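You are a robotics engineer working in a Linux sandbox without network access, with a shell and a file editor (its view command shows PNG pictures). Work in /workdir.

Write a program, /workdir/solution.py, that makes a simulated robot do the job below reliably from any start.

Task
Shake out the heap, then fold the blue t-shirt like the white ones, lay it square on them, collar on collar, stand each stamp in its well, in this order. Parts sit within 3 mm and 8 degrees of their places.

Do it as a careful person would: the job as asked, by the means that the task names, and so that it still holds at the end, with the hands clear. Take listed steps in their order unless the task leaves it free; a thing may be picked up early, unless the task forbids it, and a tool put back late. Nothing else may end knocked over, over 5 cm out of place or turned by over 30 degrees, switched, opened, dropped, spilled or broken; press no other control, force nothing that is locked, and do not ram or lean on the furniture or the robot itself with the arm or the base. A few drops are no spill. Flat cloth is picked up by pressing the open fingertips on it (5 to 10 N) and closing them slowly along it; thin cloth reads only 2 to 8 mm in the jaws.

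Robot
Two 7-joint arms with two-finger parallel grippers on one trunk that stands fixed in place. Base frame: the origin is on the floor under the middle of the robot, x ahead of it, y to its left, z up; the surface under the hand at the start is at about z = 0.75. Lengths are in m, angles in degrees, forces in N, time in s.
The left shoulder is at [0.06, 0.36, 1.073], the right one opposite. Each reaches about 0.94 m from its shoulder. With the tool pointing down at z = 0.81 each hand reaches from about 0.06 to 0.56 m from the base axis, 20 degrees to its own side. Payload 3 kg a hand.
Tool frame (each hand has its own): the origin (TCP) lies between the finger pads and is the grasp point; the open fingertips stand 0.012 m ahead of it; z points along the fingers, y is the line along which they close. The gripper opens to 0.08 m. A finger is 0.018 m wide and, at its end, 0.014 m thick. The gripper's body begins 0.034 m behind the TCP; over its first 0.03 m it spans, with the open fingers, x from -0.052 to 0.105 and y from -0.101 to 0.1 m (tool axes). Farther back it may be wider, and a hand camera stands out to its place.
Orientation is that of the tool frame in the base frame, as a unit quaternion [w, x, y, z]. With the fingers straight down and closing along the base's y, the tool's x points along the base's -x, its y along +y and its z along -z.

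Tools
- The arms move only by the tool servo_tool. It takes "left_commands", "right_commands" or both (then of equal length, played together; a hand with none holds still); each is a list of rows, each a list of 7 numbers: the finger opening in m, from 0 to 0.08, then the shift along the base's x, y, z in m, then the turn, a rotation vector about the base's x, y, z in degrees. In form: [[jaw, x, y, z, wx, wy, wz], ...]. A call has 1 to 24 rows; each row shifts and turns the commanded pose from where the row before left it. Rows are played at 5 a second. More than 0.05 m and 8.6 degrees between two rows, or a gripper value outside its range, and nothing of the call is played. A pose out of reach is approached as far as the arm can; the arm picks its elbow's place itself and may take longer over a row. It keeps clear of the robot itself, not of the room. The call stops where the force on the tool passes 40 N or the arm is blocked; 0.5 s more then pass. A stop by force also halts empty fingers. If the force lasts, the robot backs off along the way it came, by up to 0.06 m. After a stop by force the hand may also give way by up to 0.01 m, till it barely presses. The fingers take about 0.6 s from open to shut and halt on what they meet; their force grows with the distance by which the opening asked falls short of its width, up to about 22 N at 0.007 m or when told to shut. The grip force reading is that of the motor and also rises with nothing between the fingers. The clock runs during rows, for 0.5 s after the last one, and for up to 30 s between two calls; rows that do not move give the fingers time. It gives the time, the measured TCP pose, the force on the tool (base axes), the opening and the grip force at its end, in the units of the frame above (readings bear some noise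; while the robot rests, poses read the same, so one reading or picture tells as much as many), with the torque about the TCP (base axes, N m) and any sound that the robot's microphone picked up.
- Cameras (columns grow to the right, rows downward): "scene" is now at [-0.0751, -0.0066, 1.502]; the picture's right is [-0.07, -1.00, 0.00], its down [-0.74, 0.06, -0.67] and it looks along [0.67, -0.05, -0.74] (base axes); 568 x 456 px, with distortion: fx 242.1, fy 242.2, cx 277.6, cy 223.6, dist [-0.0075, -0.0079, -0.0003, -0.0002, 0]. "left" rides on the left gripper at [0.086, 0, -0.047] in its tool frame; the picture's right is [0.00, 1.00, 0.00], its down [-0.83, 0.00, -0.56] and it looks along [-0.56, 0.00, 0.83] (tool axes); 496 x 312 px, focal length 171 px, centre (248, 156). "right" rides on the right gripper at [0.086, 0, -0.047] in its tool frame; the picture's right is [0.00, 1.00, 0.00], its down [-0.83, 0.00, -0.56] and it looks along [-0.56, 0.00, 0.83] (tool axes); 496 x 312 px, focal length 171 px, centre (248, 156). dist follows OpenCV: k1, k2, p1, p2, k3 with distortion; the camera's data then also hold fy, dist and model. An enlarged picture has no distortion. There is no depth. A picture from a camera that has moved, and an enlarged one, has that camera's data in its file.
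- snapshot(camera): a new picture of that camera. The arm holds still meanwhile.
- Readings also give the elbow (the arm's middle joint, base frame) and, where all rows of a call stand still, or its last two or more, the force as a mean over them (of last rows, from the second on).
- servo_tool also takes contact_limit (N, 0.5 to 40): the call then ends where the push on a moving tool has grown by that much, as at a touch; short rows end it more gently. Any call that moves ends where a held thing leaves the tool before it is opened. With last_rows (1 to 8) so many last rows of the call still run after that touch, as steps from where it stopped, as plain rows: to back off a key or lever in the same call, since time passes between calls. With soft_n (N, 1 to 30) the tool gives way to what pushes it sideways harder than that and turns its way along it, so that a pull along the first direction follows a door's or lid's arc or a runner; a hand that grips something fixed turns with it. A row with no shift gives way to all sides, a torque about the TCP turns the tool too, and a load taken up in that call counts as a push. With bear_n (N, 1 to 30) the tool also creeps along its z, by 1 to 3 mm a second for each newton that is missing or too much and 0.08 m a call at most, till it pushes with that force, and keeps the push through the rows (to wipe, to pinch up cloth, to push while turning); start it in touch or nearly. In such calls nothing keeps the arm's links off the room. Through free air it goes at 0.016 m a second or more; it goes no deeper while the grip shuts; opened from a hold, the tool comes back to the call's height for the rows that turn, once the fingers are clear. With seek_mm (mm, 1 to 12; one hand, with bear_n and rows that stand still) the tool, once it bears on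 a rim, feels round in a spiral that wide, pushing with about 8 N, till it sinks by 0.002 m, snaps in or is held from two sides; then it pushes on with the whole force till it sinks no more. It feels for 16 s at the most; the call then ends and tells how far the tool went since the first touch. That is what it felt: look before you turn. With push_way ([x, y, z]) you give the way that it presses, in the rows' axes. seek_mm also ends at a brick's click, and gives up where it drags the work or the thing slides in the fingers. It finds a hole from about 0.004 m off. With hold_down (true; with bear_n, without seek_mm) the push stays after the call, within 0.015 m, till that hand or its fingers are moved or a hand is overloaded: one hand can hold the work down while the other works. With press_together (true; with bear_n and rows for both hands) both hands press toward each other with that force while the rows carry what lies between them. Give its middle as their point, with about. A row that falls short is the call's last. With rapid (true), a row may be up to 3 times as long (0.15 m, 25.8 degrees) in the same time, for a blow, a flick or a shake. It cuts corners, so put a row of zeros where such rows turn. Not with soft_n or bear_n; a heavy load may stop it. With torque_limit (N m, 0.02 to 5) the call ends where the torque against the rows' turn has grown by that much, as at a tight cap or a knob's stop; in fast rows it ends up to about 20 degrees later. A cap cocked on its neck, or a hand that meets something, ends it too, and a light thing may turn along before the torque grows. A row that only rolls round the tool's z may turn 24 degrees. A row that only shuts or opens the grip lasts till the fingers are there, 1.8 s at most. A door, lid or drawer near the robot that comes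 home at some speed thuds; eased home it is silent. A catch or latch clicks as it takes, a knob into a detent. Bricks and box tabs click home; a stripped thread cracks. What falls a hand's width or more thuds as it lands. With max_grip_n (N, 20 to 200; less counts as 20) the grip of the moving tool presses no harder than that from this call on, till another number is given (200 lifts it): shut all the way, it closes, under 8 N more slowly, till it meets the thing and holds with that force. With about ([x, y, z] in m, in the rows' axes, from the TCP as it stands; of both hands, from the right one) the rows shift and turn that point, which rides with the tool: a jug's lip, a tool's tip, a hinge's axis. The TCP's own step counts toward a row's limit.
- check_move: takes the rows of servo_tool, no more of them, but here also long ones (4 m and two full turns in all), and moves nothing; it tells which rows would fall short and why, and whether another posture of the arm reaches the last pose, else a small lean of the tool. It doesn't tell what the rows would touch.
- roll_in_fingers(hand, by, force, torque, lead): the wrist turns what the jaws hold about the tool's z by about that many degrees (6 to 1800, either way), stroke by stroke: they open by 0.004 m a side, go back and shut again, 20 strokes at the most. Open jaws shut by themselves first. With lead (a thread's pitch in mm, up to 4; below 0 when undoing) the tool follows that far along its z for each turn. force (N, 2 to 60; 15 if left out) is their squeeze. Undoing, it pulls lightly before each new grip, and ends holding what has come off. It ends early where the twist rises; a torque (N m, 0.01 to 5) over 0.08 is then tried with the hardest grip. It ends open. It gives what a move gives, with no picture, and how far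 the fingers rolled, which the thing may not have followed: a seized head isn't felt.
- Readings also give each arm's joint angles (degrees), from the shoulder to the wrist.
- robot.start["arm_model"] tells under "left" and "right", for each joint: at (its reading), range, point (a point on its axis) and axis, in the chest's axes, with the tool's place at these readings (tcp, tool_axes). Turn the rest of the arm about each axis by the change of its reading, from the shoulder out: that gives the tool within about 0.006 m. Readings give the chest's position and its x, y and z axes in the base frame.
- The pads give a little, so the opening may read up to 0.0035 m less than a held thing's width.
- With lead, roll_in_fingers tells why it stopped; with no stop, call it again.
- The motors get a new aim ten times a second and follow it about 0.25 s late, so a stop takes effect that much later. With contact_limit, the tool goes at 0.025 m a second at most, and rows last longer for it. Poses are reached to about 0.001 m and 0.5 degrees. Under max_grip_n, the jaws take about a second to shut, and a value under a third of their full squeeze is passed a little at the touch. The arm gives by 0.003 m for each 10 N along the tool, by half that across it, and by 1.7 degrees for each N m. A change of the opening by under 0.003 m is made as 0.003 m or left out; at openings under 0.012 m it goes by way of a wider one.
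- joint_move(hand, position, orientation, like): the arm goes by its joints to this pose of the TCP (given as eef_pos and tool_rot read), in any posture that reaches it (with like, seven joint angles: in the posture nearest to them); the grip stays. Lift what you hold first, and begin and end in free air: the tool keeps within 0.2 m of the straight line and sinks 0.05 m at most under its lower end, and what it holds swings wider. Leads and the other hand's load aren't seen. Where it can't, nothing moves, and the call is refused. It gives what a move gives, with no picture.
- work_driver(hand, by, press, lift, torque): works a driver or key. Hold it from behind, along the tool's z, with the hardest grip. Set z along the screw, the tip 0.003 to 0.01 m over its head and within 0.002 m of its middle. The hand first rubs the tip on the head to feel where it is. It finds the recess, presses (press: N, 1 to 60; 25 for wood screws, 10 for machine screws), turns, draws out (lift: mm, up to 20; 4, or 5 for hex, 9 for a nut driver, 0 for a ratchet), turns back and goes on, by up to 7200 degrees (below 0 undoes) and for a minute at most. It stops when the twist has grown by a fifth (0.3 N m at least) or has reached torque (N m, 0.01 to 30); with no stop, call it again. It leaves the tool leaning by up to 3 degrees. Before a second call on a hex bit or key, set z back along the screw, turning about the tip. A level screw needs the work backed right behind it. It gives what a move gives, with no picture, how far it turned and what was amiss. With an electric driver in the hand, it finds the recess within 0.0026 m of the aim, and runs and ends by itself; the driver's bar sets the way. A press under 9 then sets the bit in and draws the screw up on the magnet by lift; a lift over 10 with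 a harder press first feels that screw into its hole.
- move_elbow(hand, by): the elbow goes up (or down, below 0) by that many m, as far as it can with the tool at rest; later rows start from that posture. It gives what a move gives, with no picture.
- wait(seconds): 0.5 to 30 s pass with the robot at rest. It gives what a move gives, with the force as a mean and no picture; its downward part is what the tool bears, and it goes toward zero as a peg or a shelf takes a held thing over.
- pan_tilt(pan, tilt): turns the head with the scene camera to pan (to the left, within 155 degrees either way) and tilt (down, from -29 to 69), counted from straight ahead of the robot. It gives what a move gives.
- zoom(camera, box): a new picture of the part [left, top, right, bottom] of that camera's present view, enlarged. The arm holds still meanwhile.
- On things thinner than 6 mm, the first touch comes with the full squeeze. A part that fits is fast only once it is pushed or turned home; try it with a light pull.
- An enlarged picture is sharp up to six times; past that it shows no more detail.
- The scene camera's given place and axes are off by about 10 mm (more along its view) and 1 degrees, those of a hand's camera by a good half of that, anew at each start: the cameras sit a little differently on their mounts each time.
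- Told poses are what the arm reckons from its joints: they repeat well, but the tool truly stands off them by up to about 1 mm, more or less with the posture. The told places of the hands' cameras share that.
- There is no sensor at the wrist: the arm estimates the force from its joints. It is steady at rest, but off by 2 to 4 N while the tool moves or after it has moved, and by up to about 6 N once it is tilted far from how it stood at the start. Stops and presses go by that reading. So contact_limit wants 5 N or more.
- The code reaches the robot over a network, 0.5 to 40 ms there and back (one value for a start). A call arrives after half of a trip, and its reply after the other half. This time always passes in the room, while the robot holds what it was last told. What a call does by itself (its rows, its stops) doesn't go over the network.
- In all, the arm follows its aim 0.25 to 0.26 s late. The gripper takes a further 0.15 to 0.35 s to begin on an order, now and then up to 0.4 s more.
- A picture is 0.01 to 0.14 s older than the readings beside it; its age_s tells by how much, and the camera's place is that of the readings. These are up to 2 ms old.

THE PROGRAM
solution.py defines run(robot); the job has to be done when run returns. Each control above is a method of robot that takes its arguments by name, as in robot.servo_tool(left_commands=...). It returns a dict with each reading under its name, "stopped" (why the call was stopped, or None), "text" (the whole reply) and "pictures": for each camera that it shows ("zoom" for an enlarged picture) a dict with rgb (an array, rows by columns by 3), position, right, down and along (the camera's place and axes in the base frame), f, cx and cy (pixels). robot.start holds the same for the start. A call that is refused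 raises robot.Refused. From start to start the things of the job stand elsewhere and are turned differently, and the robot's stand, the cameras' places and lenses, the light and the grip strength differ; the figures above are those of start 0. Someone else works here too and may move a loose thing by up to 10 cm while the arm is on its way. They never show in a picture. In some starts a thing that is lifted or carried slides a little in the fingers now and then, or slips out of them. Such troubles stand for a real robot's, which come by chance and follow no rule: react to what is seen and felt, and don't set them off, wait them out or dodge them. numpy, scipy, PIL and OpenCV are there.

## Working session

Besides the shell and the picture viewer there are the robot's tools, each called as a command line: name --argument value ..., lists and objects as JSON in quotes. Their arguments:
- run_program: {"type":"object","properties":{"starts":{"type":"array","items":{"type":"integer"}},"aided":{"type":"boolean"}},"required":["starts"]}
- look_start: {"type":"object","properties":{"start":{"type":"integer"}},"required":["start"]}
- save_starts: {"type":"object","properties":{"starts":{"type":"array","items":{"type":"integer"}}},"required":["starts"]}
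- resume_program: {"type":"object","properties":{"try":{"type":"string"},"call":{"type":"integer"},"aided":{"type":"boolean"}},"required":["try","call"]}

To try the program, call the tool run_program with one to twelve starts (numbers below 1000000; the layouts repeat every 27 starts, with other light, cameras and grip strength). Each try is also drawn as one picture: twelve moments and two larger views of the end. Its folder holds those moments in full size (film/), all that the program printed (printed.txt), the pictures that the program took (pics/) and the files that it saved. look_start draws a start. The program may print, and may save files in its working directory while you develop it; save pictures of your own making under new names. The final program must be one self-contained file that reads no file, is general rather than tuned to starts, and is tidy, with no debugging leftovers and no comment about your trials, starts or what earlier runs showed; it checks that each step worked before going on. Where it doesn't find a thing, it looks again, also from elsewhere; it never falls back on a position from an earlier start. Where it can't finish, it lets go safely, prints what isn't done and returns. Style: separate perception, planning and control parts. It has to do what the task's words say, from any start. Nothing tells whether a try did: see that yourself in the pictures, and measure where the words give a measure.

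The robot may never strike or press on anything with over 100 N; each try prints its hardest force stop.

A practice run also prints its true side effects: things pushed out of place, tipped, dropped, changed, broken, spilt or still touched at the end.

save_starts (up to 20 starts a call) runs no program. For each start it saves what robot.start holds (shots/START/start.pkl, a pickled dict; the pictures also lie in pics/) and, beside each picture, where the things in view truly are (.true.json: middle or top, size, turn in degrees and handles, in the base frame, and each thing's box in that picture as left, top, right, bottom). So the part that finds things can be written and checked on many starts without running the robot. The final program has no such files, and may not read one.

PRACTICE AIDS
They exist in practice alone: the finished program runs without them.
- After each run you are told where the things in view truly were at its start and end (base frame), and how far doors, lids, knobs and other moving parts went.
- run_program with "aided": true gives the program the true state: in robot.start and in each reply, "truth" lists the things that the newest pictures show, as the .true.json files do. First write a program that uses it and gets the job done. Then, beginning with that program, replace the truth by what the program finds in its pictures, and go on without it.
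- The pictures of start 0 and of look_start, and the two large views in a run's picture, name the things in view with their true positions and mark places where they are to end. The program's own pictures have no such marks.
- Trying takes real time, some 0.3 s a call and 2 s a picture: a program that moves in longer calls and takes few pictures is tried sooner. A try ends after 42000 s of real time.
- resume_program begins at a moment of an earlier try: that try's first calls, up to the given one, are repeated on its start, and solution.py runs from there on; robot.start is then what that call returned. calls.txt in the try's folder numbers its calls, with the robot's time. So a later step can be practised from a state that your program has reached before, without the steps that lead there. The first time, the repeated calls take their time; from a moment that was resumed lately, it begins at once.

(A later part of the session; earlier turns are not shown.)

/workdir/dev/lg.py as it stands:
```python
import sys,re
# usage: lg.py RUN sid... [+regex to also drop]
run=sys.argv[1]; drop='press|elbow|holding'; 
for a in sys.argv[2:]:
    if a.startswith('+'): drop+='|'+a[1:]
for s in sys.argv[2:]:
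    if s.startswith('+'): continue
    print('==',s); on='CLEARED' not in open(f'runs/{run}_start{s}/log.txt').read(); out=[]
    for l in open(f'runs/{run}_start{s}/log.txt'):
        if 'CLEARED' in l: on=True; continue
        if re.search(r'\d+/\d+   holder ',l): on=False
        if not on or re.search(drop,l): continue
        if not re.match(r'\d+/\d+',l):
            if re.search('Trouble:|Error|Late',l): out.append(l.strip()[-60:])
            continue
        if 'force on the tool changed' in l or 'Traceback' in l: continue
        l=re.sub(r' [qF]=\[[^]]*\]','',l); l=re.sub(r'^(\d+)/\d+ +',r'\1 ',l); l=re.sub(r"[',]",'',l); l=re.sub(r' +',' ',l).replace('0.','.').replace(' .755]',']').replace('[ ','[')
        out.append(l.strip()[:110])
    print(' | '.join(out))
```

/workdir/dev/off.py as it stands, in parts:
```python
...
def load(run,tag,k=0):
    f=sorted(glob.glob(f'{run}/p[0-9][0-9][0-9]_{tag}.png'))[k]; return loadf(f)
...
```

```bash
cd /workdir; python dev/lg.py 019 9 20 15 24 +plan +square +print +pinched
```

```text
== 9
114 tip right [.595 -.198] -88 corner 2 at 8 | 130 tip left [.686 -.136] -107 corner 0 at 24 | 147 stretch .516 False [corner 0 at 27 corner 2 at 11] | 154 tip left [.574 -.109] -50 corner 3 at 21 | 168 stretch .473 True [corner 3 at 7 corner 2 at 11] | 178 hem [(corner 0 at 17 .77) (corner 1 at 13 .76)] | 191 place [.8 -.18] edge .42000000000000026 | 204 open .92 | 204 OPEN | 204 side 1 [.801 -.18] -179 [156. 157. 158. 157. 186. 201. 161.] 2 | 229 side 1 [.802 -.194] 178 [91. 85. 83. 84. 84. 88. 95.] 0 | 229 side -1 [.801 -.192] 177 [156. 155. 151. 151. 192. 226. 17.] 2 | 248 side -1 [.802 -.189] 176 [107. 101. 99. 96. 91. 86. 85.] 1 | 265 side -1 [.805 -.18] 177 [89. 94. 93. 92. 9. 87. 86.] 0 | 288 packet [.613 -.167] -178 [-.001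 -.099 . ] [.232 .101 . ] | 290 pile [.616 -.532 .792] 22 8.5 | 300 pile [.568 -.416 .792] 25 .9 | 322 stacked [-.135 -.095 .01 ] [.115 .106 .01 ] .831 | 327 !! [right] stopped in row 9 (right hand): the force on the tool passed its limit at 40 N (the readings are | 327 lambda pile: np.hypot(np.linalg.norm(pile.p - home.p) / .02 turn_vector(pile.R @ home.R.T)[2] / 10)) | <run_path>.Trouble: a hand could not follow its path
== 20
80 tip right [.646 -.047] -87 corner 2 at 7 | 99 tip left [.695 .024] -111 corner 0 at 22 | 116 stretch .528 False [corner 0 at 6 corner 2 at 11] | 123 tip left [.663 .022] -60 corner 3 at 23 | 142 stretch .479 True [corner 3 at 4 corner 2 at 12] | 152 hem [(corner 0 at 21 .8) (corner 1 at 12 .82)] | 163 place [.835 -.104] edge .4720000000000003 | 175 open .91 | 175 OPEN | 175 side 1 [.838 -.104] -180 [154. 154. 154. 155. 201. 232. 171.] 2 | 196 side 1 [.841 -.117] 177 [93. 88. 89. 88. 86. 84. 85.] 0 | 196 side -1 [.84 -.117] 177 [156. 157. 153. 153. 19. 213. 174.] 2 | 223 side -1 [.839 -.112] 178 [86. 87. 95. 96. 94. 93. 79.] 0 | 246 packet [.646 -.106] 177 [-.004 -.098 . ] [.209 .095 . ] | 248 pile [.673 -.424 .792] 24 4.9 | 259 pile [.633 -.325 .792] 22 .7 | 280 stacked [-.134 -.103 .01 ] [.12 .12 .01] .831 | 288 STACKED
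== 15
93 tip right [.6 -.211] 92 corner 2 at 8 | 107 tip left [.651 -.042] -129 corner 3 at 10 | 121 stretch .452 True [corner 3 at 23 corner 2 at 1] | 130 hem [(corner 0 at 24 .66) (corner 1 at 19 .65)] | 141 place [.77 -.053] edge .3220000000000002 | 152 open .93 | 152 OPEN | 152 side 1 [.779 -.062] 178 [151. 156. 156. 158. 197. 197. 172.] 2 | 174 side 1 [.776 -.075] 176 [98. 96. 95. 93. 93. 93. 96.] 0 | 174 side -1 [.775 -.081] 174 [162. 16. 156. 155. 184. 186. 159.] 2 | 196 side -1 [.78 -.077] 175 [101. 99. 10. 99. 97. 11. 92.] 2 | 211 side -1 [.783 -.064] 176 [77. 83. 84. 84. 8. 7. 68.] 0 | 237 packet [.589 -.049] 180 [-.002 -.096 . ] [.241 .096 . ] | 239 pile [.574 -.415 .792] -22 5.8 | 250 pile [.591 -.306 .792] 7 .0 | 273 stacked [-.131 -.103 .01 ] [.122 .115 .01 ] .834 | 283 STACKED
== 24
97 tip right [.649 -.36] 89 corner 2 at 10 | 112 tip left [.557 -.183] -99 corner 0 at 34 | 126 stretch .472 False [corner 0 at 17 corner 2 at 2] | 133 tip left [.562 -.099] -61 corner 3 at 20 | 153 stretch .463 True [corner 3 at 5 corner 2 at 3] | 163 hem [(corner 0 at 15 .72) (corner 1 at 18 .72)] | 174 place [.785 -.186] edge .3720000000000002 | 185 open .9 | 185 OPEN | 185 side 1 [.785 -.185] 179 [153. 157. 156. 158. 176. 196. 166.] 2 | 206 side 1 [.787 -.197] 178 [9. 93. 97. 94. 93. 10. 9.] 0 | 206 side -1 [.788 -.198] 179 [157. 159. 158. 158. 189. 184. 179.] 2 | 222 side -1 [.79 -.187] -178 [99. 101. 98. 99. 98. 10. 10.] 0 | 245 packet [.608 -.182] 178 [-.002 -.101 . ] [.254 .11 . ] | 247 pile [.598 -.62 .792] 29 13.1 | 259 pile [.518 -.432 .792] 21 .7 | 280 stacked [-.133 -.109 .01 ] [.136 .12 .01 ] .843 | 285 !! [right] stopped in row 10 (right hand): the force on the tool passed its limit at 40 N (the readings ar | 285 lambda pile: np.hypot(np.linalg.norm(pile.p - home.p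) / .02 turn_vector(pile.R @ home.R.T)[2] / 10)) | <run_path>.Trouble: a hand could not follow its path
```

```bash
cd /workdir; cat dev/strip.py; cat dev/first.py; cat dev/m.py; cat dev/off.py; ls runs/019_start9 | tr '\n' ' ' | sed 's/p[0-9]*_[a-z_]*.pkl //g'
```

```text
import sys,glob,re
from PIL import Image, ImageDraw
# usage: strip.py out width regex run_dirs...   one row per run
out,w,pat=sys.argv[1],int(sys.argv[2]),re.compile(sys.argv[3]); rows=[[f for f in sorted(glob.glob(d+'/p[0-9]*.png')) if pat.search(f.split('/')[-1])] for d in sys.argv[4:]]
h=max(int(w*Image.open(f).height/Image.open(f).width) for r in rows for f in r); M=Image.new('RGB',(w*max(map(len,rows)),h*len(rows)))
for j,r in enumerate(rows):
    for i,f in enumerate(r):
        im=Image.open(f).convert('RGB'); im=im.resize((w,int(w*im.height/im.width)),Image.LANCZOS); p=f.split('/')
        ImageDraw.Draw(im).text((2,2),p[-2].split('start')[-1]+' '+p[-1][1:-4],fill=(255,0,0)); M.paste(im,(i*w,j*h))
M.save(out)
import sys,glob,re
from PIL import Image, ImageDraw
# usage: first.py out width regex run sids...  one row per run; only the first of consecutive pictures with the same tag
out,w,pat,run=sys.argv[1],int(sys.argv[2]),re.compile(sys.argv[3]),sys.argv[4]; rows=[]
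for s in sys.argv[5:]:
    r=[];last=None
    for f in sorted(glob.glob(f'runs/{run}_start{s}/p[0-9]*.png')):
        t=f.split('/')[-1][5:]
        if t!=last and pat.search(t): r.append(f)
        last=t
    rows.append(r)
h=max(int(w*Image.open(f).height/Image.open(f).width) for r in rows for f in r); M=Image.new('RGB',(w*max(map(len,rows)),h*len(rows)))
for j,r in enumerate(rows):
    for i,f in enumerate(r):
        im=Image.open(f).convert('RGB'); im=im.resize((w,int(w*im.height/im.width)),Image.LANCZOS); p=f.split('/')
        ImageDraw.Draw(im).text((2,2),p[-2].split('start')[-1]+' '+p[-1][1:-4],fill=(255,0,0)); M.paste(im,(i*w,j*h))
M.save(out)
import sys
from PIL import Image, ImageDraw
# usage: m.py out cols scale files...
out,cols,sc=sys.argv[1],int(sys.argv[2]),float(sys.argv[3]); fs=sys.argv[4:]
ims=[Image.open(f).convert('RGB') for f in fs]
ims=[i.resize((int(i.width*sc),int(i.height*sc)),Image.LANCZOS) for i in ims]
w=max(i.width for i in ims); h=max(i.height for i in ims)
M=Image.new('RGB',(w*cols,h*((len(ims)+cols-1)//cols)))
for k,(i,f) in enumerate(zip(ims,fs)):
    p=f.split('/'); ImageDraw.Draw(i).text((3,3),(p[1] if len(p)>2 else '')+' '+p[-1],fill=(255,0,0)); M.paste(i,((k%cols)*w,(k//cols)*h))
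M.save(out)
import pickle,glob,sys,os,re
os.chdir('/workdir')
for f in sorted(glob.glob('src/[a-d]*.py')): exec(compile(open(f).read(),f,'exec'))
RUNS=[f'runs/005_start{i}' for i in (14,9,2,15,16,21,0,17,22,7,10,23)]
def load(run,tag,k=0):
    f=sorted(glob.glob(f'{run}/p[0-9][0-9][0-9]_{tag}.png'))[k]; return loadf(f)
def loadf(f):
    d=pickle.load(open(f[:-4]+'.pkl','rb')); v=View({**d['pic'],'rgb':cv2.imread(f)[...,::-1].copy()},d['cam']); v.truth=d.get('truth'); v.state=d.get('state'); v.file=f
    if 'mount' in d: v.remount(d['mount'])
    return v
np.set_printoptions(precision=4,suppress=True,linewidth=200)
NAME={'red':'round stamp','green':'square stamp','orange':'triangular stamp','purple':'hexagonal stamp','yellow':'oval stamp'}
def draw(v,P,crop=None,size=200):
    im=v.rgb[...,::-1].copy(); px=v.pixels(P)
    if crop is not None:
        c=v.pixels(crop[0]); h=crop[1]*v.scale(crop[0])/2; k=size/2/h; Mx=np.array([[k,0,size/2-k*c[0]],[0,k,size/2-k*c[1]]]); im=cv2.warpAffine(im,Mx,(size,size),flags=cv2.INTER_CUBIC); px=px*k+Mx[:,2]
    for p in px: cv2.circle(im,tuple(np.round(p*8).astype(int).clip(-30000,30000).tolist()),6,(255,255,0),-1,cv2.LINE_AA,3)
    return im
def sheet(ims,cols,out='v/a.png'):
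    ims=list(ims)+[ims[0]*0]*(-len(ims)%cols); cv2.imwrite(out,np.vstack([np.hstack(ims[i:i+cols]) for i in range(0,len(ims),cols)]))
LOG=print
def topdown(v,c,half,size=300,z=0.755):
    g=np.linspace(half,-half,size); P=np.stack(np.broadcast_arrays(c[0]+g[:,None],c[1]+g[None],z),-1); k=size/2/half
    im=(sample(v.rgb,v.pixels(P))*v.clear(v.pixels(P))[...,None]).astype(np.uint8)[...,::-1].copy()
    return im,lambda p:(int(round((half-p[1]+c[1])*k)),int(round((half-p[0]+c[0])*k)))
calls.txt film film.png log.txt p001_search.png p002_measure_mount.png p003_measure_mount.png p004_measure_mount.png p005_measure_mount.png p006_measure_mount.png p007_search.png p008_measure_mount.png p009_measure_mount.png p010_measure_mount.png p011_measure_mount.png p012_measure_mount.png p013_survey.png p014_clear_the_way.png p015_clear_the_way.png p016_inspect_stamp.png p017_inspect_stamp.png p018_inspect_stamp.png p019_inspect_stamp.png p020_inspect_stamp.png p021_inspect_stamp.png p022_inspect_stamp.png p023_inspect_stamp.png p024_inspect_stamp.png p025_inspect_stamp.png p026_stand_aside.png p027_take.png p028_inspect_stamp.png p029_inspect_stamp.png p030_stand_aside.png p031_take.png p032_inspect_stamp.png p033_inspect_stamp.png p034_stand_aside.png p035_take.png p036_inspect_stamp.png p037_inspect_stamp.png p038_pick_up.png p039_pick_up.png p040_pick_up.png p041_take_lowest.png p042_stretch.png p043_stretch.png p044_take_free_sleeve.png p045_stretch.png p046_hang_by_hem.png p047_lay_open.png p048_fold_sides.png p049_fold_sides.png p050_fold_sides.png p051_fold_hem.png p052_find_pile.png p053_find_pile.png p054_stack.png pics printed.txt solution.py 
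```

```bash
cd /workdir; python dev/strip.py v/a.png 300 'lay_open|fold_|stack' runs/019_start9 runs/019_start20 runs/019_start15 runs/019_start24; python -c "
from PIL import Image
print(Image.open('v/a.png').size)"
```

```text
(2100, 752)
```

View /workdir/v/a.png

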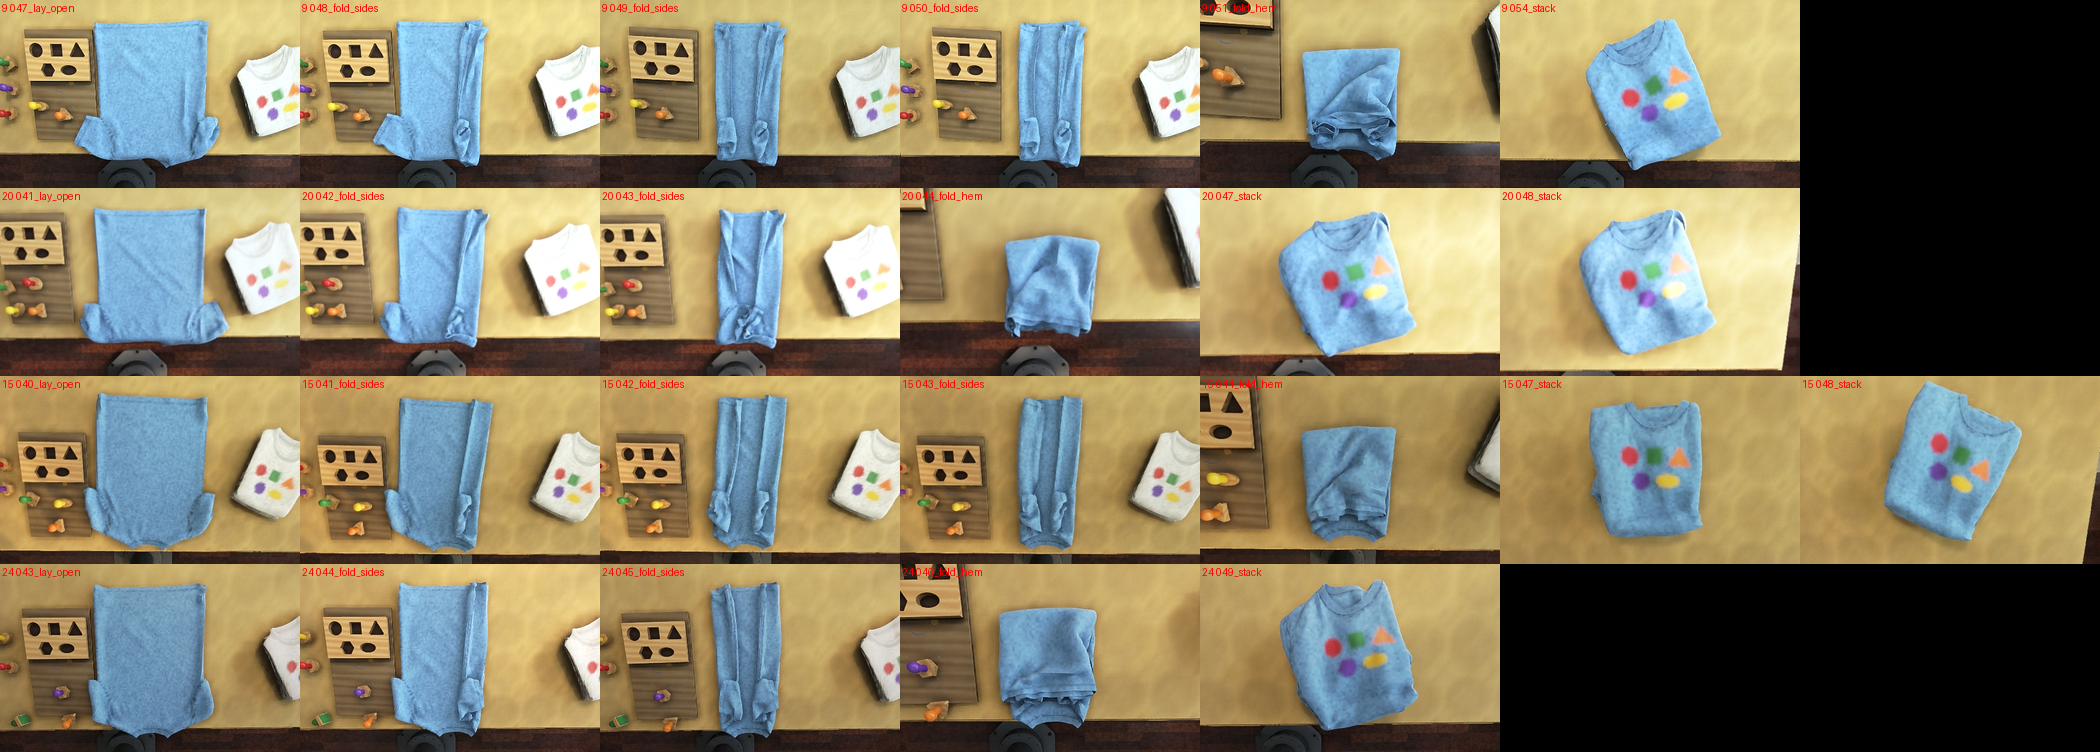

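```bash
cd /workdir; python dev/lg.py 019 16 14 0 2 5 +plan +square +print +pinched
```

```text
== 16
181 tip right [.643 .] -88 corner 2 at 11 | 199 tip left [.747 .136] -96 corner 0 at 20 | 219 stretch .502 False [corner 0 at 14 corner 2 at 8] | 226 tip left [.587 .158] -49 corner 3 at 20 | 244 tip left [.749 .117] -141 corner 0 at 11 | 246 !! [left] stopped in row 8 (left hand): the force on the tool passed its limit at 86 N (the readings are f | 257 tip left [.757 .128] -107 corner 0 at 20 | 274 stretch .532 False [corner 0 at 17 corner 2 at 9] | 283 tip left [.616 .156] -53 corner 3 at 12 | 298 stretch .48 True [corner 3 at 11 corner 2 at 9] | 308 hem [(corner 0 at 18 .82) (corner 1 at 21 .78)] | 322 place [.79 .047] edge .4660000000000003 | 333 open .79 | 333 OPEN | 333 side 1 [.786 .044] -179 [154. 158. 158. 158. 186. 219. 175.] 2 | 349 !! [left] None [array([-.001 .001 -.036]) array([. -.002 -. ])] left hand out of reach approached as far a | 355 side 1 [.78 .031] 177 [84. 81. 9. 95. 99. 103. -15.] 0 | 355 side -1 [.782 .036] 180 [151. 154. 154. 156. 182. 209. 167.] 2 | 375 side -1 [.785 .041] -179 [96. 98. 10. 103. 101. 11. -11.] 0 | 402 packet [.6 .035] 178 [-.002 -.106 . ] [.191 .106 . ] | 404 pile [.68 -.457 .792] 28 6.8 | 415 pile [.622 -.283 .792] 12 .2 | 437 stacked [-.135 -.107 .01 ] [.123 .129 .01 ] .829 | 446 STACKED
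== 14
98 tip right [.646 -.147] -88 corner 2 at 7 | 117 tip left [.676 -.086] -121 corner 0 at 26 | 139 stretch .515 False [corner 0 at 6 corner 2 at 8] | 146 tip left [.637 -.068] -54 corner 3 at 20 | 161 stretch .407 True [corner 3 at 2 corner 2 at 8] | 174 hem [(corner 0 at 14 .85) (corner 1 at 17 .84)] | 184 place [.83 -.13] edge .4680000000000003 | 197 open .89 | 197 OPEN | 197 side 1 [.833 -.131] -179 [155. 156. 155. 157. 201. 229. 75.] 2 | 221 side 1 [.835 -.144] 179 [77. 8. 8. 8. 79. 76. 77.] 0 | 221 side -1 [.835 -.139] 179 [152. 152. 15. 149. 151. 202. 167.] 2 | 249 side -1 [.835 -.124] -179 [87. 86. 9. 91. 91. 87. 84.] 0 | 273 packet [.634 -.125] -179 [-.005 -.094 . ] [.194 .098 . ] | 276 pile [.717 -.522 .792] 29 11.9 | 287 pile [.63 -.352 .792] 33 1.2 | 298 !! [left right] None [array([.045 .174 .167]) array([.007 .158 .167])] left hand out of reach approached a | 307 stacked [-.003 .042 .01 ] [.167 .236 .01 ] .869 | 317 STACKED
== 0
92 tip right [.546 -.149] -87 corner 2 at 9 | 111 tip left [.64 -.104] -104 corner 0 at 24 | 127 stretch .478 False [corner 0 at 29 corner 2 at 4] | 136 tip left [.464 -.068] -45 corner 3 at 18 | 150 stretch .47 True [corner 3 at 8 corner 2 at 4] | 160 hem [(corner 0 at 21 .71) (corner 1 at 16 .72)] | 176 place [.8 -.156] edge .3700000000000002 | 188 open .93 | 188 OPEN | 188 side 1 [.807 -.158] 180 [154. 158. 157. 159. 166. 195. 162.] 2 | 212 side 1 [.81 -.168] 177 [88. 91. 93. 94. 95. 95. 96.] 0 | 212 side -1 [.81 -.169] 177 [155. 158. 156. 156. 203. 194. 176.] 2 | 239 side -1 [.811 -.158] 179 [82. 84. 8. 81. 106. 137. 106.] 1 | 254 side -1 [.811 -.157] 180 [82. 84. 82. 86. 84. 88. 108.] 1 | 287 packet [.629 -.154] 176 [-.001 -.115 . ] [.253 .097 . ] | 289 pile [.591 -.494 .792] 7 6.3 | 300 pile [.561 -.378 .792] 11 .4 | 311 !!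 [left right] None [array([.092 .158 .186]) array([.07 .153 .186])] left hand out of reach approached as | 320 stacked [-.043 .072 .01 ] [.129 .268 .01 ] .833 | 332 STACKED
== 2
94 tip right [.701 -.311] 90 corner 2 at 9 | 108 tip left [.609 -.149] -95 corner 0 at 32 | 128 stretch .485 False [corner 0 at 37 corner 2 at 1] | 134 tip left [.637 -.083] -37 corner 3 at 29 | 149 stretch .475 True [corner 3 at 18 corner 2 at 2] | 160 hem [(corner 0 at 22 .76) (corner 1 at 17 .75)] | 172 place [.825 -.129] edge .42000000000000026 | 183 open .92 | 183 OPEN | 183 side 1 [.829 -.134] 179 [157. 158. 156. 158. 176. 184. 156.] 2 | 205 side 1 [.829 -.147] 177 [88. 84. 87. 88. 88. 88. 92.] 0 | 205 side -1 [.829 -.146] 176 [153. 155. 153. 152. 165. 172. 163.] 2 | 220 side -1 [.828 -.139] 176 [88. 75. 77. 82. 82. 84. 86.] 0 | 244 packet [.654 -.128] 173 [-.002 -.104 . ] [.26 .101 . ] | 247 pile [.601 -.581 .792] -9 12.9 | 259 pile [.588 -.346 .792] 8 .3 | 269 !! [left right] None [array([.086 .129 .168]) array([.087 .106 .167])] left hand out of reach approached a | 280 stacked [-.01 .025 .01 ] [.138 .268 .01 ] .848 | 291 STACKED
== 5
91 tip right [.697 -.21] 92 corner 2 at 9 | 106 tip left [.695 -.026] -147 corner 3 at 9 | 121 stretch .468 True [corner 3 at 14 corner 2 at 6] | 134 hem [(corner 0 at 28 .72) (corner 1 at 23 .68)] | 150 place [.82 -.111] edge .42200000000000026 | 164 open .95 | 164 OPEN | 164 side 1 [.827 -.115] 178 [144. 155. 156. 158. 196. 241. 164.] 2 | 190 side 1 [.831 -.13] 175 [85. 77. 74. 76. 76. 77. 77.] 0 | 190 side -1 [.83 -.126] 173 [152. 15. 148. 147. 164. 176. 153.] 2 | 214 side -1 [.83 -.113] 174 [84. 81. 79. 82. 8. 81. 86.] 0 | 224 !! [left right] None [array([.322 -.032 -.012]) array([.306 -.034 .018])] left hand out of reach approache | <run_path>.Trouble: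 the blue shirt could not be seen whole
```

```bash
cd /workdir; python dev/strip.py v/a.png 220 'lay_open|fold_|stack' runs/019_start16 runs/019_start14 runs/019_start0 runs/019_start2 runs/019_start5; python -c "
from PIL import Image
print(Image.open('v/a.png').size)"
```

```text
(1980, 690)
```

View /workdir/v/a.png

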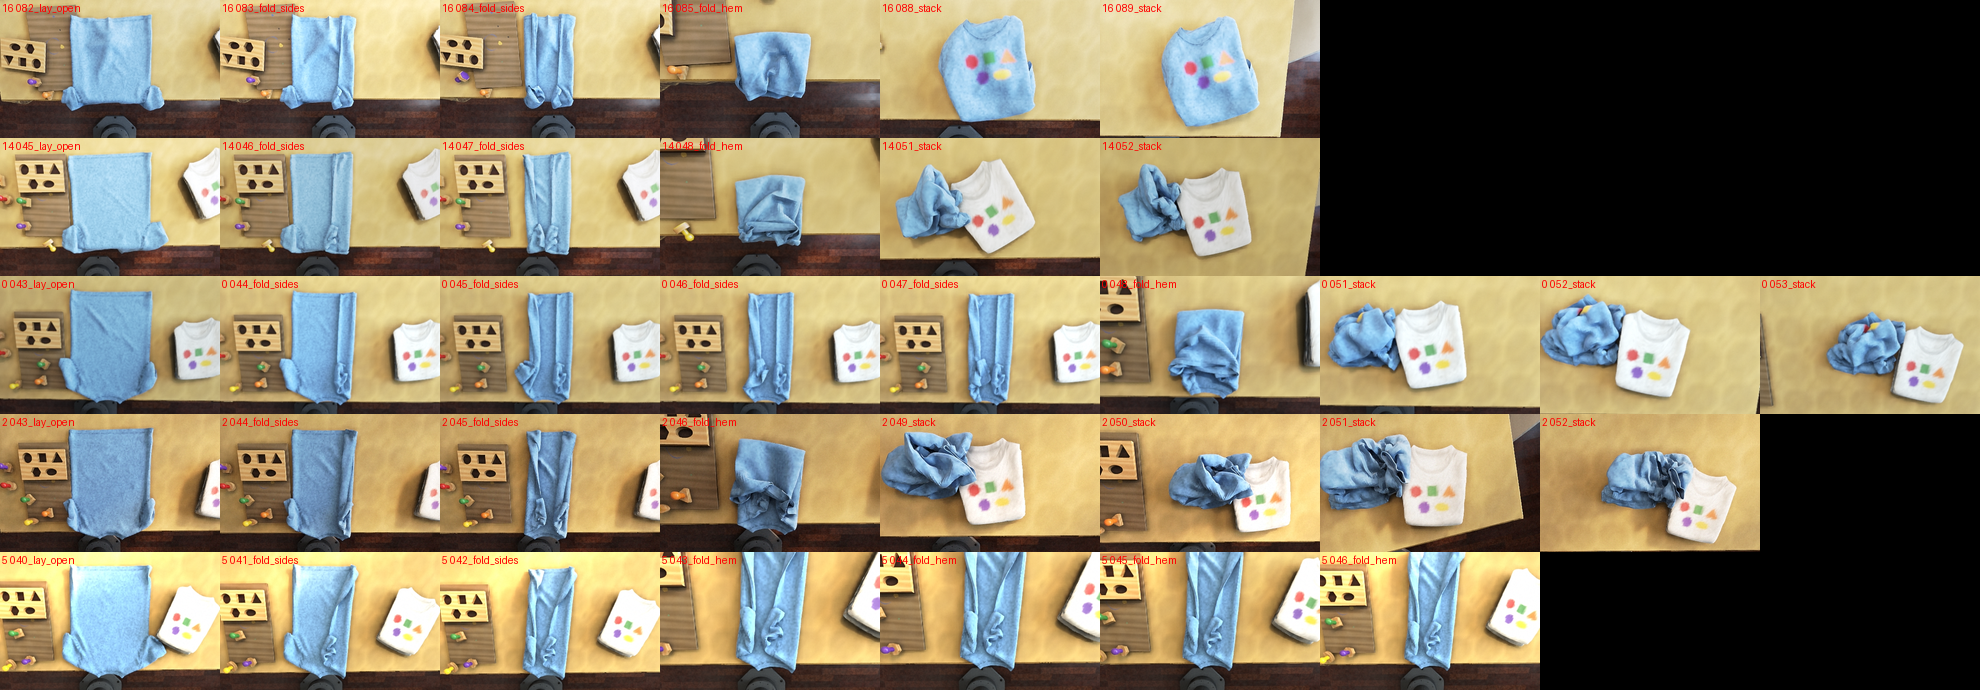

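```bash
cd /workdir; for s in 14 0 2 5 16 9 24; do echo == $s; grep -a '!!' runs/019_start$s/log.txt | grep -av 'force on the tool changed' | cut -c1-420; done
```

```text
== 14
298/5805    !! ['left', 'right'] None [array([0.045, 0.174, 0.167]), array([0.007, 0.158, 0.167])] left hand out of reach, approached as far as the arm can: row 12 (row 12: joint 1 at its end (1 is at the shoulder); short by 0.004 m and 0.0 degrees) left joints allow a turn about the tool's z of: [70.0, -250.0] right joints allow a turn about the tool's z o
== 0
311/5820    !! ['left', 'right'] None [array([0.092, 0.158, 0.186]), array([0.07 , 0.153, 0.186])] left hand out of reach, approached as far as the arm can: row 11 (row 11: joint 1 at its end (1 is at the shoulder); short by 0.005 m and 0.0 degrees) left joints allow a turn about the tool's z of: [60.0, -260.0] right joints allow a turn about the tool's z o
== 2
269/4961    !! ['left', 'right'] None [array([0.086, 0.129, 0.168]), array([0.087, 0.106, 0.167])] left hand out of reach, approached as far as the arm can: row 13 (row 13: joint 1 at its end (1 is at the shoulder); short by 0.031 m and 2.0 degrees) left joints allow a turn about the tool's z of: [50.0, -270.0] right joints allow a turn about the tool's z o
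== 5
224/3680    !! ['left', 'right'] None [array([ 0.322, -0.032, -0.012]), array([ 0.306, -0.034,  0.018])] left hand out of reach, approached as far as the arm can: row 1 (row 1: joint 3, 7 at its end (1 is at the shoulder); short by 0.031 m and 1.0 degrees) left joints allow a turn about the tool's z of: [0.0, -330.0] right joints allow a turn about the tool's z o
== 16
246/2710    !! ['left'] stopped in row 8 (left hand): the force on the tool passed its limit at 86 N (the readings are from after the  [array([0.   , 0.002, 0.033])] left joints allow a turn about the tool's z of: [20.0, -340.0] stops so far: 1, the hardest at 86 N
349/6281    !! ['left'] None [array([-0.001,  0.001, -0.036]), array([ 0.   , -0.002, -0.   ])] left hand out of reach, approached as far as the arm can: row 3 (row 3: joint 3 at its end (1 is at the shoulder); short by 0.037 m and 0.0 degrees) left joints allow a turn about the tool's z of: [90.0, -270.0] right joints allow a turn about the tool's z of:
== 9
327/5570    !! ['right'] stopped in row 9 (right hand): the force on the tool passed its limit at 40 N (the readings are from after the [array([-0.039,  0.062, -0.119])] right joints allow a turn about the tool's z of: [140.0, -180.0] stops so far: 1, the hardest at 40 N
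== 24
285/5253    !! ['right'] stopped in row 10 (right hand): the force on the tool passed its limit at 40 N (the readings are from after th [array([-0.033,  0.127, -0.118])] right joints allow a turn about the tool's z of: [140.0, -190.0] stops so far: 1, the hardest at 40 N
```

```bash
cd /workdir; python dev/lg.py 019 21 25 10 +plan +pinched
```

```text
== 21
111 tip right [.446 -.149] -88 corner 2 at 9 | 130 tip left [.575 -.11] -110 corner 0 at 24 | 145 square 105 [.4] [.32] | 145 stretch .51 True [corner 0 at 3 corner 2 at 9] | 145 print 0 | 154 TROUBLE the hem does not lie flat | 157 tip right [.419 .041] -46 corner 0 at 13 | 174 tip left [.625 -.147] -132 corner 2 at 66 | 189 square 66 [.4] [.31] | 190 square 87 [.4] [.24] | 190 stretch .49 False [corner 2 at 23 corner 0 at 14] | 190 print 0 | 198 tip left [.579 -.169] -27 corner 3 at 95 | 210 square 155 [.39] [.26] | 211 square 145 [.38] [.27] | 211 stretch .362 False [corner 3 at 23 corner 0 at 15] | 211 print 0 | 224 tip right [.617 -.199] 140 corner 1 at 11 | 238 square 63 [.44] [.25] | 240 square 78 [.45] [.19] | 240 stretch .451 False [corner 3 at 38 corner 1 at 5] | 240 print 0 | 247 tip right [.564 -.265] 23 corner 0 at 37 | 261 square 152 [.39] [.31] | 261 stretch .354 True [corner 3 at 30 corner 0 at 10] | 261 print 0 | 276 tip left [.611 -.16] -119 corner 2 at 42 | 291 ceback (most recent call last): | if time.time()-T0>LIMIT[0]: raise Late() | <run_path>.Late
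== 25
75 tip right [.443 -.199] -88 corner 2 at 10 | 96 tip left [.594 -.157] -90 corner 0 at 19 | 119 tip left [.595 -.157] -94 corner 0 at 20 | 133 square 113 [.42] [.27] | 134 square 112 [.42] [.28] | 134 stretch .488 False [corner 0 at 22 corner 2 at 6] | 134 print 0 | 141 check: left hand would fall short: row 1 (row 1: the arm would meet the other arm; short by .017 m and 1.0 | 143 tip left [.456 -.137] -49 corner 3 at 19 | 161 square 116 [.31] [.31] | 161 stretch .494 True [corner 3 at 3 corner 2 at 10] | 161 print 0 | 166 !! [left right] stopped in row 17 (right hand): the force on the tool passed its limit at 41 N (the readin | 166 TROUBLE a hand could not follow its path | 183 tip right [.752 -.208] -159 corner 0 at 24 | 209 tip left [.584 -.143] -103 corner 2 at 52 | 223 square 68 [.36] [.26] | 224 square 74 [.37] [.24] | 224 stretch .489 False [corner 2 at 26 corner 0 at 6] | 224 print 0 | 232 tip left [.573 -.203] -53 corner 3 at 119 | 249 square 105 [.25] [.14] | 250 square 90 [.24] [.15] | 250 stretch .382 False [corner 3 at 61 corner 0 at 7] | 250 print 0 | 262 ution.py" line 1680 in take_lowest | if time.time()-T0>LIMIT[0]: raise Late() | <run_path>.Late
== 10
95 tip right [.596 -.048] -89 corner 2 at 8 | 114 tip left [.638 -.005] -106 corner 0 at 22 | 131 square 75 [.36] [.29] | 132 square 85 [.36] [.3] | 132 stretch .513 True [corner 0 at 2 corner 2 at 8] | 132 print 0 | 144 TROUBLE the hem does not lie flat | 148 tip right [.49 .17] -41 corner 0 at 18 | 170 tip left [.654 -.032] -105 corner 2 at 102 | 184 square 38 [.3] [.3] | 185 square 53 [.32] [.26] | 185 stretch .46 False [corner 2 at 86 corner 0 at 10] | 185 print 0 | 192 tip left [.638 -.2] -41 corner 1 at 22 | 204 tip left [.695 -.034] -136 corner 2 at 18 | 221 square 90 [.26] [.24] | 222 square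 80 [.27] [.27] | 222 stretch .517 False [corner 2 at 2 corner 0 at 10] | 222 print 199 | 235 tip right [.636 .072] -36 corner 2 at 175 | 253 tip left [.68 -.025] -141 corner 0 at 23 | 269 square 62 [.39] [.31] | 270 square 85 [.41] [.19] | 270 stretch .495 False [corner 0 at 18 corner 2 at 65] | 270 print 0 | 278 tip left [.603 -.027] -28 corner 1 at 19 | 288 py" line 1695 in stretch | if time.time()-T0>LIMIT[0]: raise Late() | <run_path>.Late
```

```bash
cd /workdir; python - <<'E'
import pickle,glob,numpy as np
np.set_printoptions(precision=3,suppress=True,linewidth=200)
s=pickle.load(open(glob.glob('shots/0/start.pkl')[0],'rb'))
for h in ('left','right'):
    m=s['arm_model'][h]
    for k,v in m.items():
        if k=='joints':
            for j in v: print(j)
        else: print(k,v)
for sid in (9,20,15,24,16):
    f=sorted(glob.glob(f'runs/019_start{sid}/p*.pkl'))[-1]; d=pickle.load(open(f,'rb')); print(sid,f[-14:],{k:v for k,v in d['truth']['blue t-shirt'].items() if k not in('box','name')})
print(d['truth']['folded white t-shirt'])
E
```

```text
at [8.86, 4.27, 4.8, 113.2, -0.32, 62.62, 13.75]
range [[-164.0, 164.0], [-99.0, 99.0], [-164.0, 164.0], [6.0, 174.0], [-164.0, 164.0], [-33.0, 179.0], [-209.0, 119.0]]
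point [[0.06, 0.36, 0.0], [0.06, 0.36, 0.0], [0.0832, 0.3564, 0.3151], [0.1632, 0.3369, 0.309], [0.5311, 0.2469, 0.2052], [0.5311, 0.2469, 0.2052], [0.6164, 0.2258, 0.0981]]
axis [[0.0, 0.0, -1.0], [0.1541, 0.9881, 0.0], [-0.0735, 0.0115, -0.9972], [0.236, 0.9717, -0.0062], [-0.8617, 0.2122, 0.4609], [0.2385, 0.9711, -0.0013], [0.0015, 0.0009, 1.0]]
slides [False, False, False, False, False, False, False]
tcp [0.6163, 0.2257, -0.0019]
tool_axes [[-1.0, 0.0008, 0.0015], [0.0008, 1.0, -0.0009], [-0.0015, -0.0009, -1.0]]
at [8.46, -10.65, 5.49, 126.24, 1.06, 64.35, 13.39]
range [[-164.0, 164.0], [-99.0, 99.0], [-164.0, 164.0], [6.0, 174.0], [-164.0, 164.0], [-33.0, 179.0], [-209.0, 119.0]]
point [[0.06, -0.36, 0.0], [0.06, -0.36, 0.0], [0.0022, -0.3686, 0.3106], [0.0809, -0.3489, 0.3257], [0.4521, -0.259, 0.234], [0.4521, -0.259, 0.234], [0.5377, -0.2387, 0.127]]
axis [[0.0, 0.0, 1.0], [-0.1471, 0.9891, 0.0], [-0.1828, -0.0272, 0.9828], [-0.2395, 0.9707, -0.0177], [0.8772, 0.2085, -0.4326], [-0.2317, 0.9728, -0.001], [0.0005, -0.0009, -1.0]]
slides [False, False, False, False, False, False, False]
tcp [0.5378, -0.2388, 0.027]
tool_axes [[-1.0, -0.0002, -0.0005], [-0.0002, 1.0, -0.0009], [0.0005, -0.0009, -1.0]]
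9 p054_stack.pkl {'centre': [0.544, -0.424, 0.807], 'corners': [[0.699, -0.456, 0.795], [0.612, -0.292, 0.793], [0.421, -0.378, 0.809], [0.488, -0.547, 0.814]], 'top_z': 0.831, 'own_corners': [[0.555, -0.329, 0.795], [0.593, -0.471, 0.793], [0.613, -0.467, 0.793], [0.569, -0.326, 0.801]], 'lies_open': 0.32, 'neck': [0.673, -0.384, 0.793]}
20 0/p049_run.pkl {'centre': [0.65, -0.421, 0.804], 'corners': [[0.801, -0.461, 0.782], [0.721, -0.286, 0.781], [0.527, -0.369, 0.781], [0.595, -0.544, 0.828]], 'top_z': 0.831, 'own_corners': [[0.659, -0.326, 0.771], [0.714, -0.462, 0.797], [0.696, -0.42, 0.806], [0.692, -0.365, 0.793]], 'lies_open': 0.34, 'neck': [0.786, -0.408, 0.793]}
15 5/p049_run.pkl {'centre': [0.569, -0.405, 0.802], 'corners': [[0.729, -0.375, 0.793], [0.505, -0.285, 0.797], [0.435, -0.45, 0.802], [0.645, -0.553, 0.782]], 'top_z': 0.833, 'own_corners': [[0.615, -0.329, 0.752], [0.572, -0.469, 0.796], [0.595, -0.476, 0.797], [0.653, -0.349, 0.792]], 'lies_open': 0.36, 'neck': [0.683, -0.485, 0.778]}
24 p049_stack.pkl {'centre': [0.503, -0.439, 0.806], 'corners': [[0.665, -0.483, 0.775], [0.593, -0.3, 0.783], [0.383, -0.373, 0.8], [0.44, -0.551, 0.825]], 'top_z': 0.843, 'own_corners': [[0.481, -0.352, 0.79], [0.534, -0.51, 0.793], [0.549, -0.491, 0.798], [0.532, -0.349, 0.792]], 'lies_open': 0.37, 'neck': [0.651, -0.44, 0.785]}
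16 6/p090_run.pkl {'centre': [0.649, -0.456, 0.796], 'corners': [[0.813, -0.498, 0.784], [0.732, -0.327, 0.76], [0.523, -0.388, 0.796], [0.584, -0.592, 0.792]], 'top_z': 0.829, 'own_corners': [[0.633, -0.375, 0.769], [0.706, -0.561, 0.753], [0.706, -0.471, 0.8], [0.668, -0.358, 0.79]], 'lies_open': 0.4, 'neck': [0.791, -0.432, 0.778]}
{'name': 'folded white t-shirt', 'centre': [0.671, -0.459, 0.781], 'size': [0.189, 0.229, 0.021], 'yaw': -70.0, 'tilt': 0, 'foot_top_z': [0.771, 0.792]}
```

```bash
cd /workdir; ls runs/019_start9/film | head -20; tail -4 runs/019_start9/calls.txt | cut -c1-400; grep -a '!!' runs/019_start25/log.txt | cut -c1-400; grep -a -B6 '86 N' runs/019_start16/log.txt | cut -c1-300
```

```text
00_0s.png
01_12s.png
02_37s.png
03_54s.png
04_78s.png
05_95s.png
06_125s.png
07_150s.png
08_187s.png
09_223s.png
10_277s.png
11_327s.png
242 321.8 s servo_tool
243 321.9 s zoom
244 324.9 s servo_tool
245 327.2 s servo_tool
64/227    !! [] stopped in row 3 (left hand): the force on the tool changed by as much as was asked; the commanded pose now li [array([-0.001,  0.   ,  0.001])] left joints allow a turn about the tool's z of: [180.0, -230.0]
129/1537    !! ['left', 'right'] stopped in row 6 (left hand): the force on the tool changed by as much as was asked; the commanded pose now li [array([-0.   , -0.028, -0.   ]), array([0.002, 0.028, 0.001])] left joints allow a turn about the tool's z of: [70.0, -280.0] right joints allow a turn about the tool's z of: [350.0, -80.0]
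158/2484    !! ['left', 'right'] stopped in row 7 (right hand): the force on the tool changed by as much as was asked; the commanded pose now l [array([ 0.001, -0.026, -0.001]), array([-0.001,  0.025, -0.   ])] left joints allow a turn about the tool's z of: [70.0, -340.0] right joints allow a turn about the tool's z of: [350.0, -70.0]
166/2937    !! ['left', 'right'] stopped in row 17 (right hand): the force on the tool passed its limit at 41 N (the readings are from after th [array([ 0.022, -0.002,  0.013]), array([0.025, 0.   , 0.013])] left joints allow a turn about the tool's z of: [70.0, -340.0] right joints allow a turn about the tool's z of: [340.0, -80.0] stops so far: 1, the hardest at 41 N
220/4699    !! ['left', 'right'] stopped in row 6 (left hand): the force on the tool changed by as much as was asked; the commanded pose now li [array([ 0.002, -0.029,  0.001]), array([ 0.001,  0.027, -0.001])] left joints allow a turn about the tool's z of: [70.0, -280.0] right joints allow a turn about the tool's z of: [350.0, -70.0] stops so far: 1, the hardest at 41 N
246/5628    !! ['left', 'right'] stopped in row 4 (right hand): the force on the tool changed by as much as was asked; the commanded pose now l [array([-0.001, -0.082, -0.   ]), array([0.   , 0.081, 0.002])] left joints allow a turn about the tool's z of: [70.0, -340.0] right joints allow a turn about the tool's z of: [350.0, -80.0] stops so far: 1, the hardest at 41 N
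230/1889     press {'l': ([0.5871, 0.1596, 0.7701], 10.3)}
232/1972     pinched {'l': 0.0}
232/2004  holding ['right'] l [0.588, 0.159, 0.776] w=0.0 F=[-0.9, 0.3, 1.1] q=[49, 36, -26, 121, 32, 29, -190] | r [0.806, -0.185, 0.826] w=0.0027 F=[1.2, -0.7, -0.6] q=[5, 49, 8, 92, -26, 15, -156]
236/2201    elbow left 0.045 l [0.45, 0.482, 1.081] w=0.08 F=[-0.5, 1.1, 1.3] q=[-5, -31, -13, 150, -6, 51, -188] | r [0.806, -0.186, 0.826] w=0.0027 F=[-0.8, -1.9, -0.8] q=[5, 49, 8, 92, -26, 15, -156]
244/2552     plan 0.9 {'l': (-41, [0], [])}
244/2552   tip left [0.749 0.117 0.755] -141 corner 0 at 11
246/2710    !! ['left'] stopped in row 8 (left hand): the force on the tool passed its limit at 86 N (the readings are from after the  [array([0.   , 0.002, 0.033])] left joints allow a turn about the tool's z of: [20.0, -340.0] stops so far: 1, the hardest at 86 N
246/2710  holding ['right'] l [0.75, 0.118, 0.814] w=0.0347 F=[-0.3, 1.9, 0.3] q=[2, 54, 23, 78, -23, 52, -190] | r [0.548, -0.154, 1.012] w=0.0027 F=[0.8, -0.5, -0.3] q=[8, -4, 15, 136, 0, 36, -175]
257/3384     plan 0.1 {'l': (-37, [0], [])}
257/3384   tip left [0.757 0.128 0.755] -107 corner 0 at 20
260/3526     press {'l': ([0.7572, 0.1268, 0.7682], 8.4)}
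262/3628     pinched {'l': 0.0016}
262/3628  holding ['left', 'right'] l [0.757, 0.128, 0.823] w=0.0016 F=[-0.2, 1.0, -1.1] q=[-10, 61, 42, 76, -43, 60, -178] | r [0.547, -0.155, 1.011] w=0.0027 F=[0.3, 0.8, -3.5] q=[7, -4, 16, 136, 0, 36, -175]
270/3869    !! [] stopped in row 8 (right hand): the force on the tool changed by as much as was asked; the commanded pose now l [array([ 0.001, -0.008, -0.001]), array([0.001, 0.004, 0.002])] left joints allow a turn about the tool's z of: [70.0, -290.0] right joints allow a turn about the tool's z
--
283/4386     plan 4.7 {'l': (2, [28], [])}
283/4386   tip left [0.616 0.156 0.755] -53 corner 3 at 12
287/4603     press {'l': ([0.6161, 0.158, 0.7736], 17.2)}
288/4633     press {'l': ([0.6161, 0.1581, 0.7736], 11.3)}
289/4703     pinched {'l': 0.0025}
289/4703  holding ['left', 'right'] l [0.615, 0.159, 0.824] w=0.0025 F=[1.3, -0.5, 0.8] q=[-137, -29, 159, 131, -1, 2, -152] | r [0.806, -0.2, 0.824] w=0.0027 F=[-1.4, -1.5, 0.5] q=[11, 48, 0, 93, -10, 13, -166]
294/4862    !! ['left', 'right'] stopped in row 6 (right hand): the force on the tool changed by as much as was asked; the commanded pose now l [array([-0.001, -0.031,  0.   ]), array([-0.   ,  0.034, -0.001])] left joints allow a turn about the tool's z of: [70.0, -290.0] right joints allow a turn 
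```

```bash
cd /workdir; python dev/strip.py v/a.png 330 'pick_up|take_lowest|take_free' runs/019_start16; python dev/m.py v/b.png 2 1.0 runs/019_start9/film/11_*.png runs/019_start24/film/11_*.png; grep -a 'edge\|mount\|holder' runs/019_start16/log.txt | head -5 | cut -c1-200
```

```text
15/55 mount right 5 [-0.2 10.2 -3.6] [ 0.5  -0.    0.02] [ 0.6787 -0.4572  0.7882] [ 0.1 -1.8 28.2] 0.99
28/99 mount left 5 [ 3.3 -6.3  2.6] [-0.61 -0.29  0.09] [0.6587 0.3905 0.776 ] [-1.000e-01  8.500e+00  1.796e+02] 0.34
31/110 edge 0.4660000000000003 board 0.31652378649723806 0.5220000000000004
322/5717 place [0.79  0.047 0.755] edge 0.4660000000000003
```

View /workdir/v/a.png

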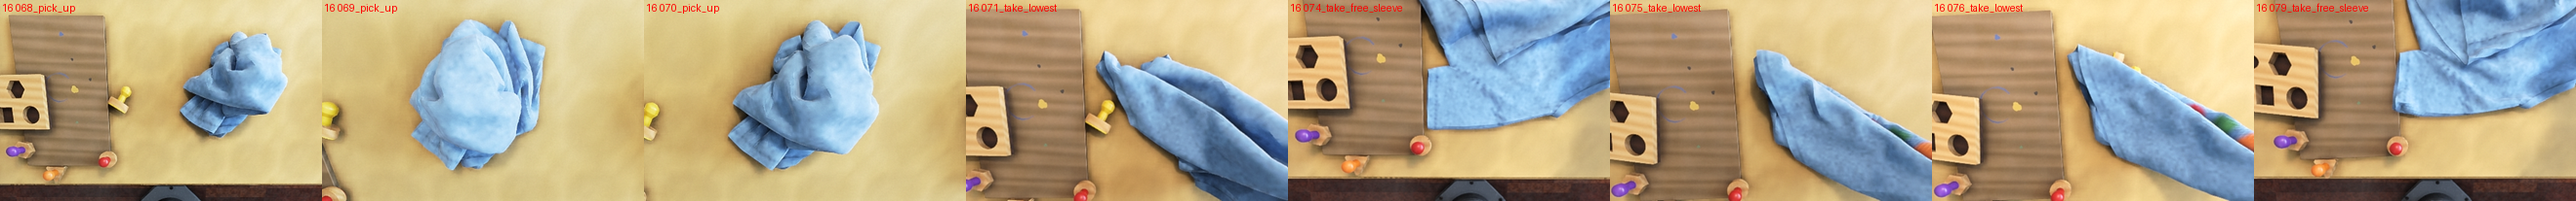

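View /workdir/v/b.png

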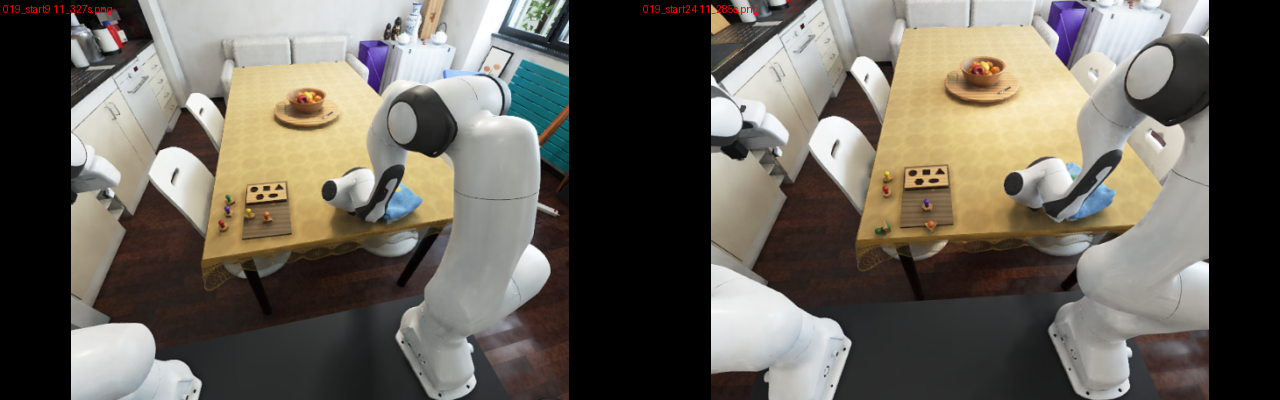

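```bash
cd /workdir; python - <<'E'
from PIL import Image
ims=[Image.open(f'runs/019_start{s}/film.png') for s in (9,24)]
print(ims[0].size)
W,H=ims[0].size
M=Image.new('RGB',(W,2*int(H*0.42)))
for i,im in enumerate(ims): M.paste(im.crop((0,H-int(H*0.42),W,H)),(0,i*int(H*0.42)))
M.save('v/a.png')
E
ls runs/019_start9/pics | tail -4; cat runs/019_start9/printed.txt | tail -12 | cut -c1-500
```

```text
(1280, 1000)
267_zoom.json
267_zoom.png
279_zoom.json
279_zoom.png
```

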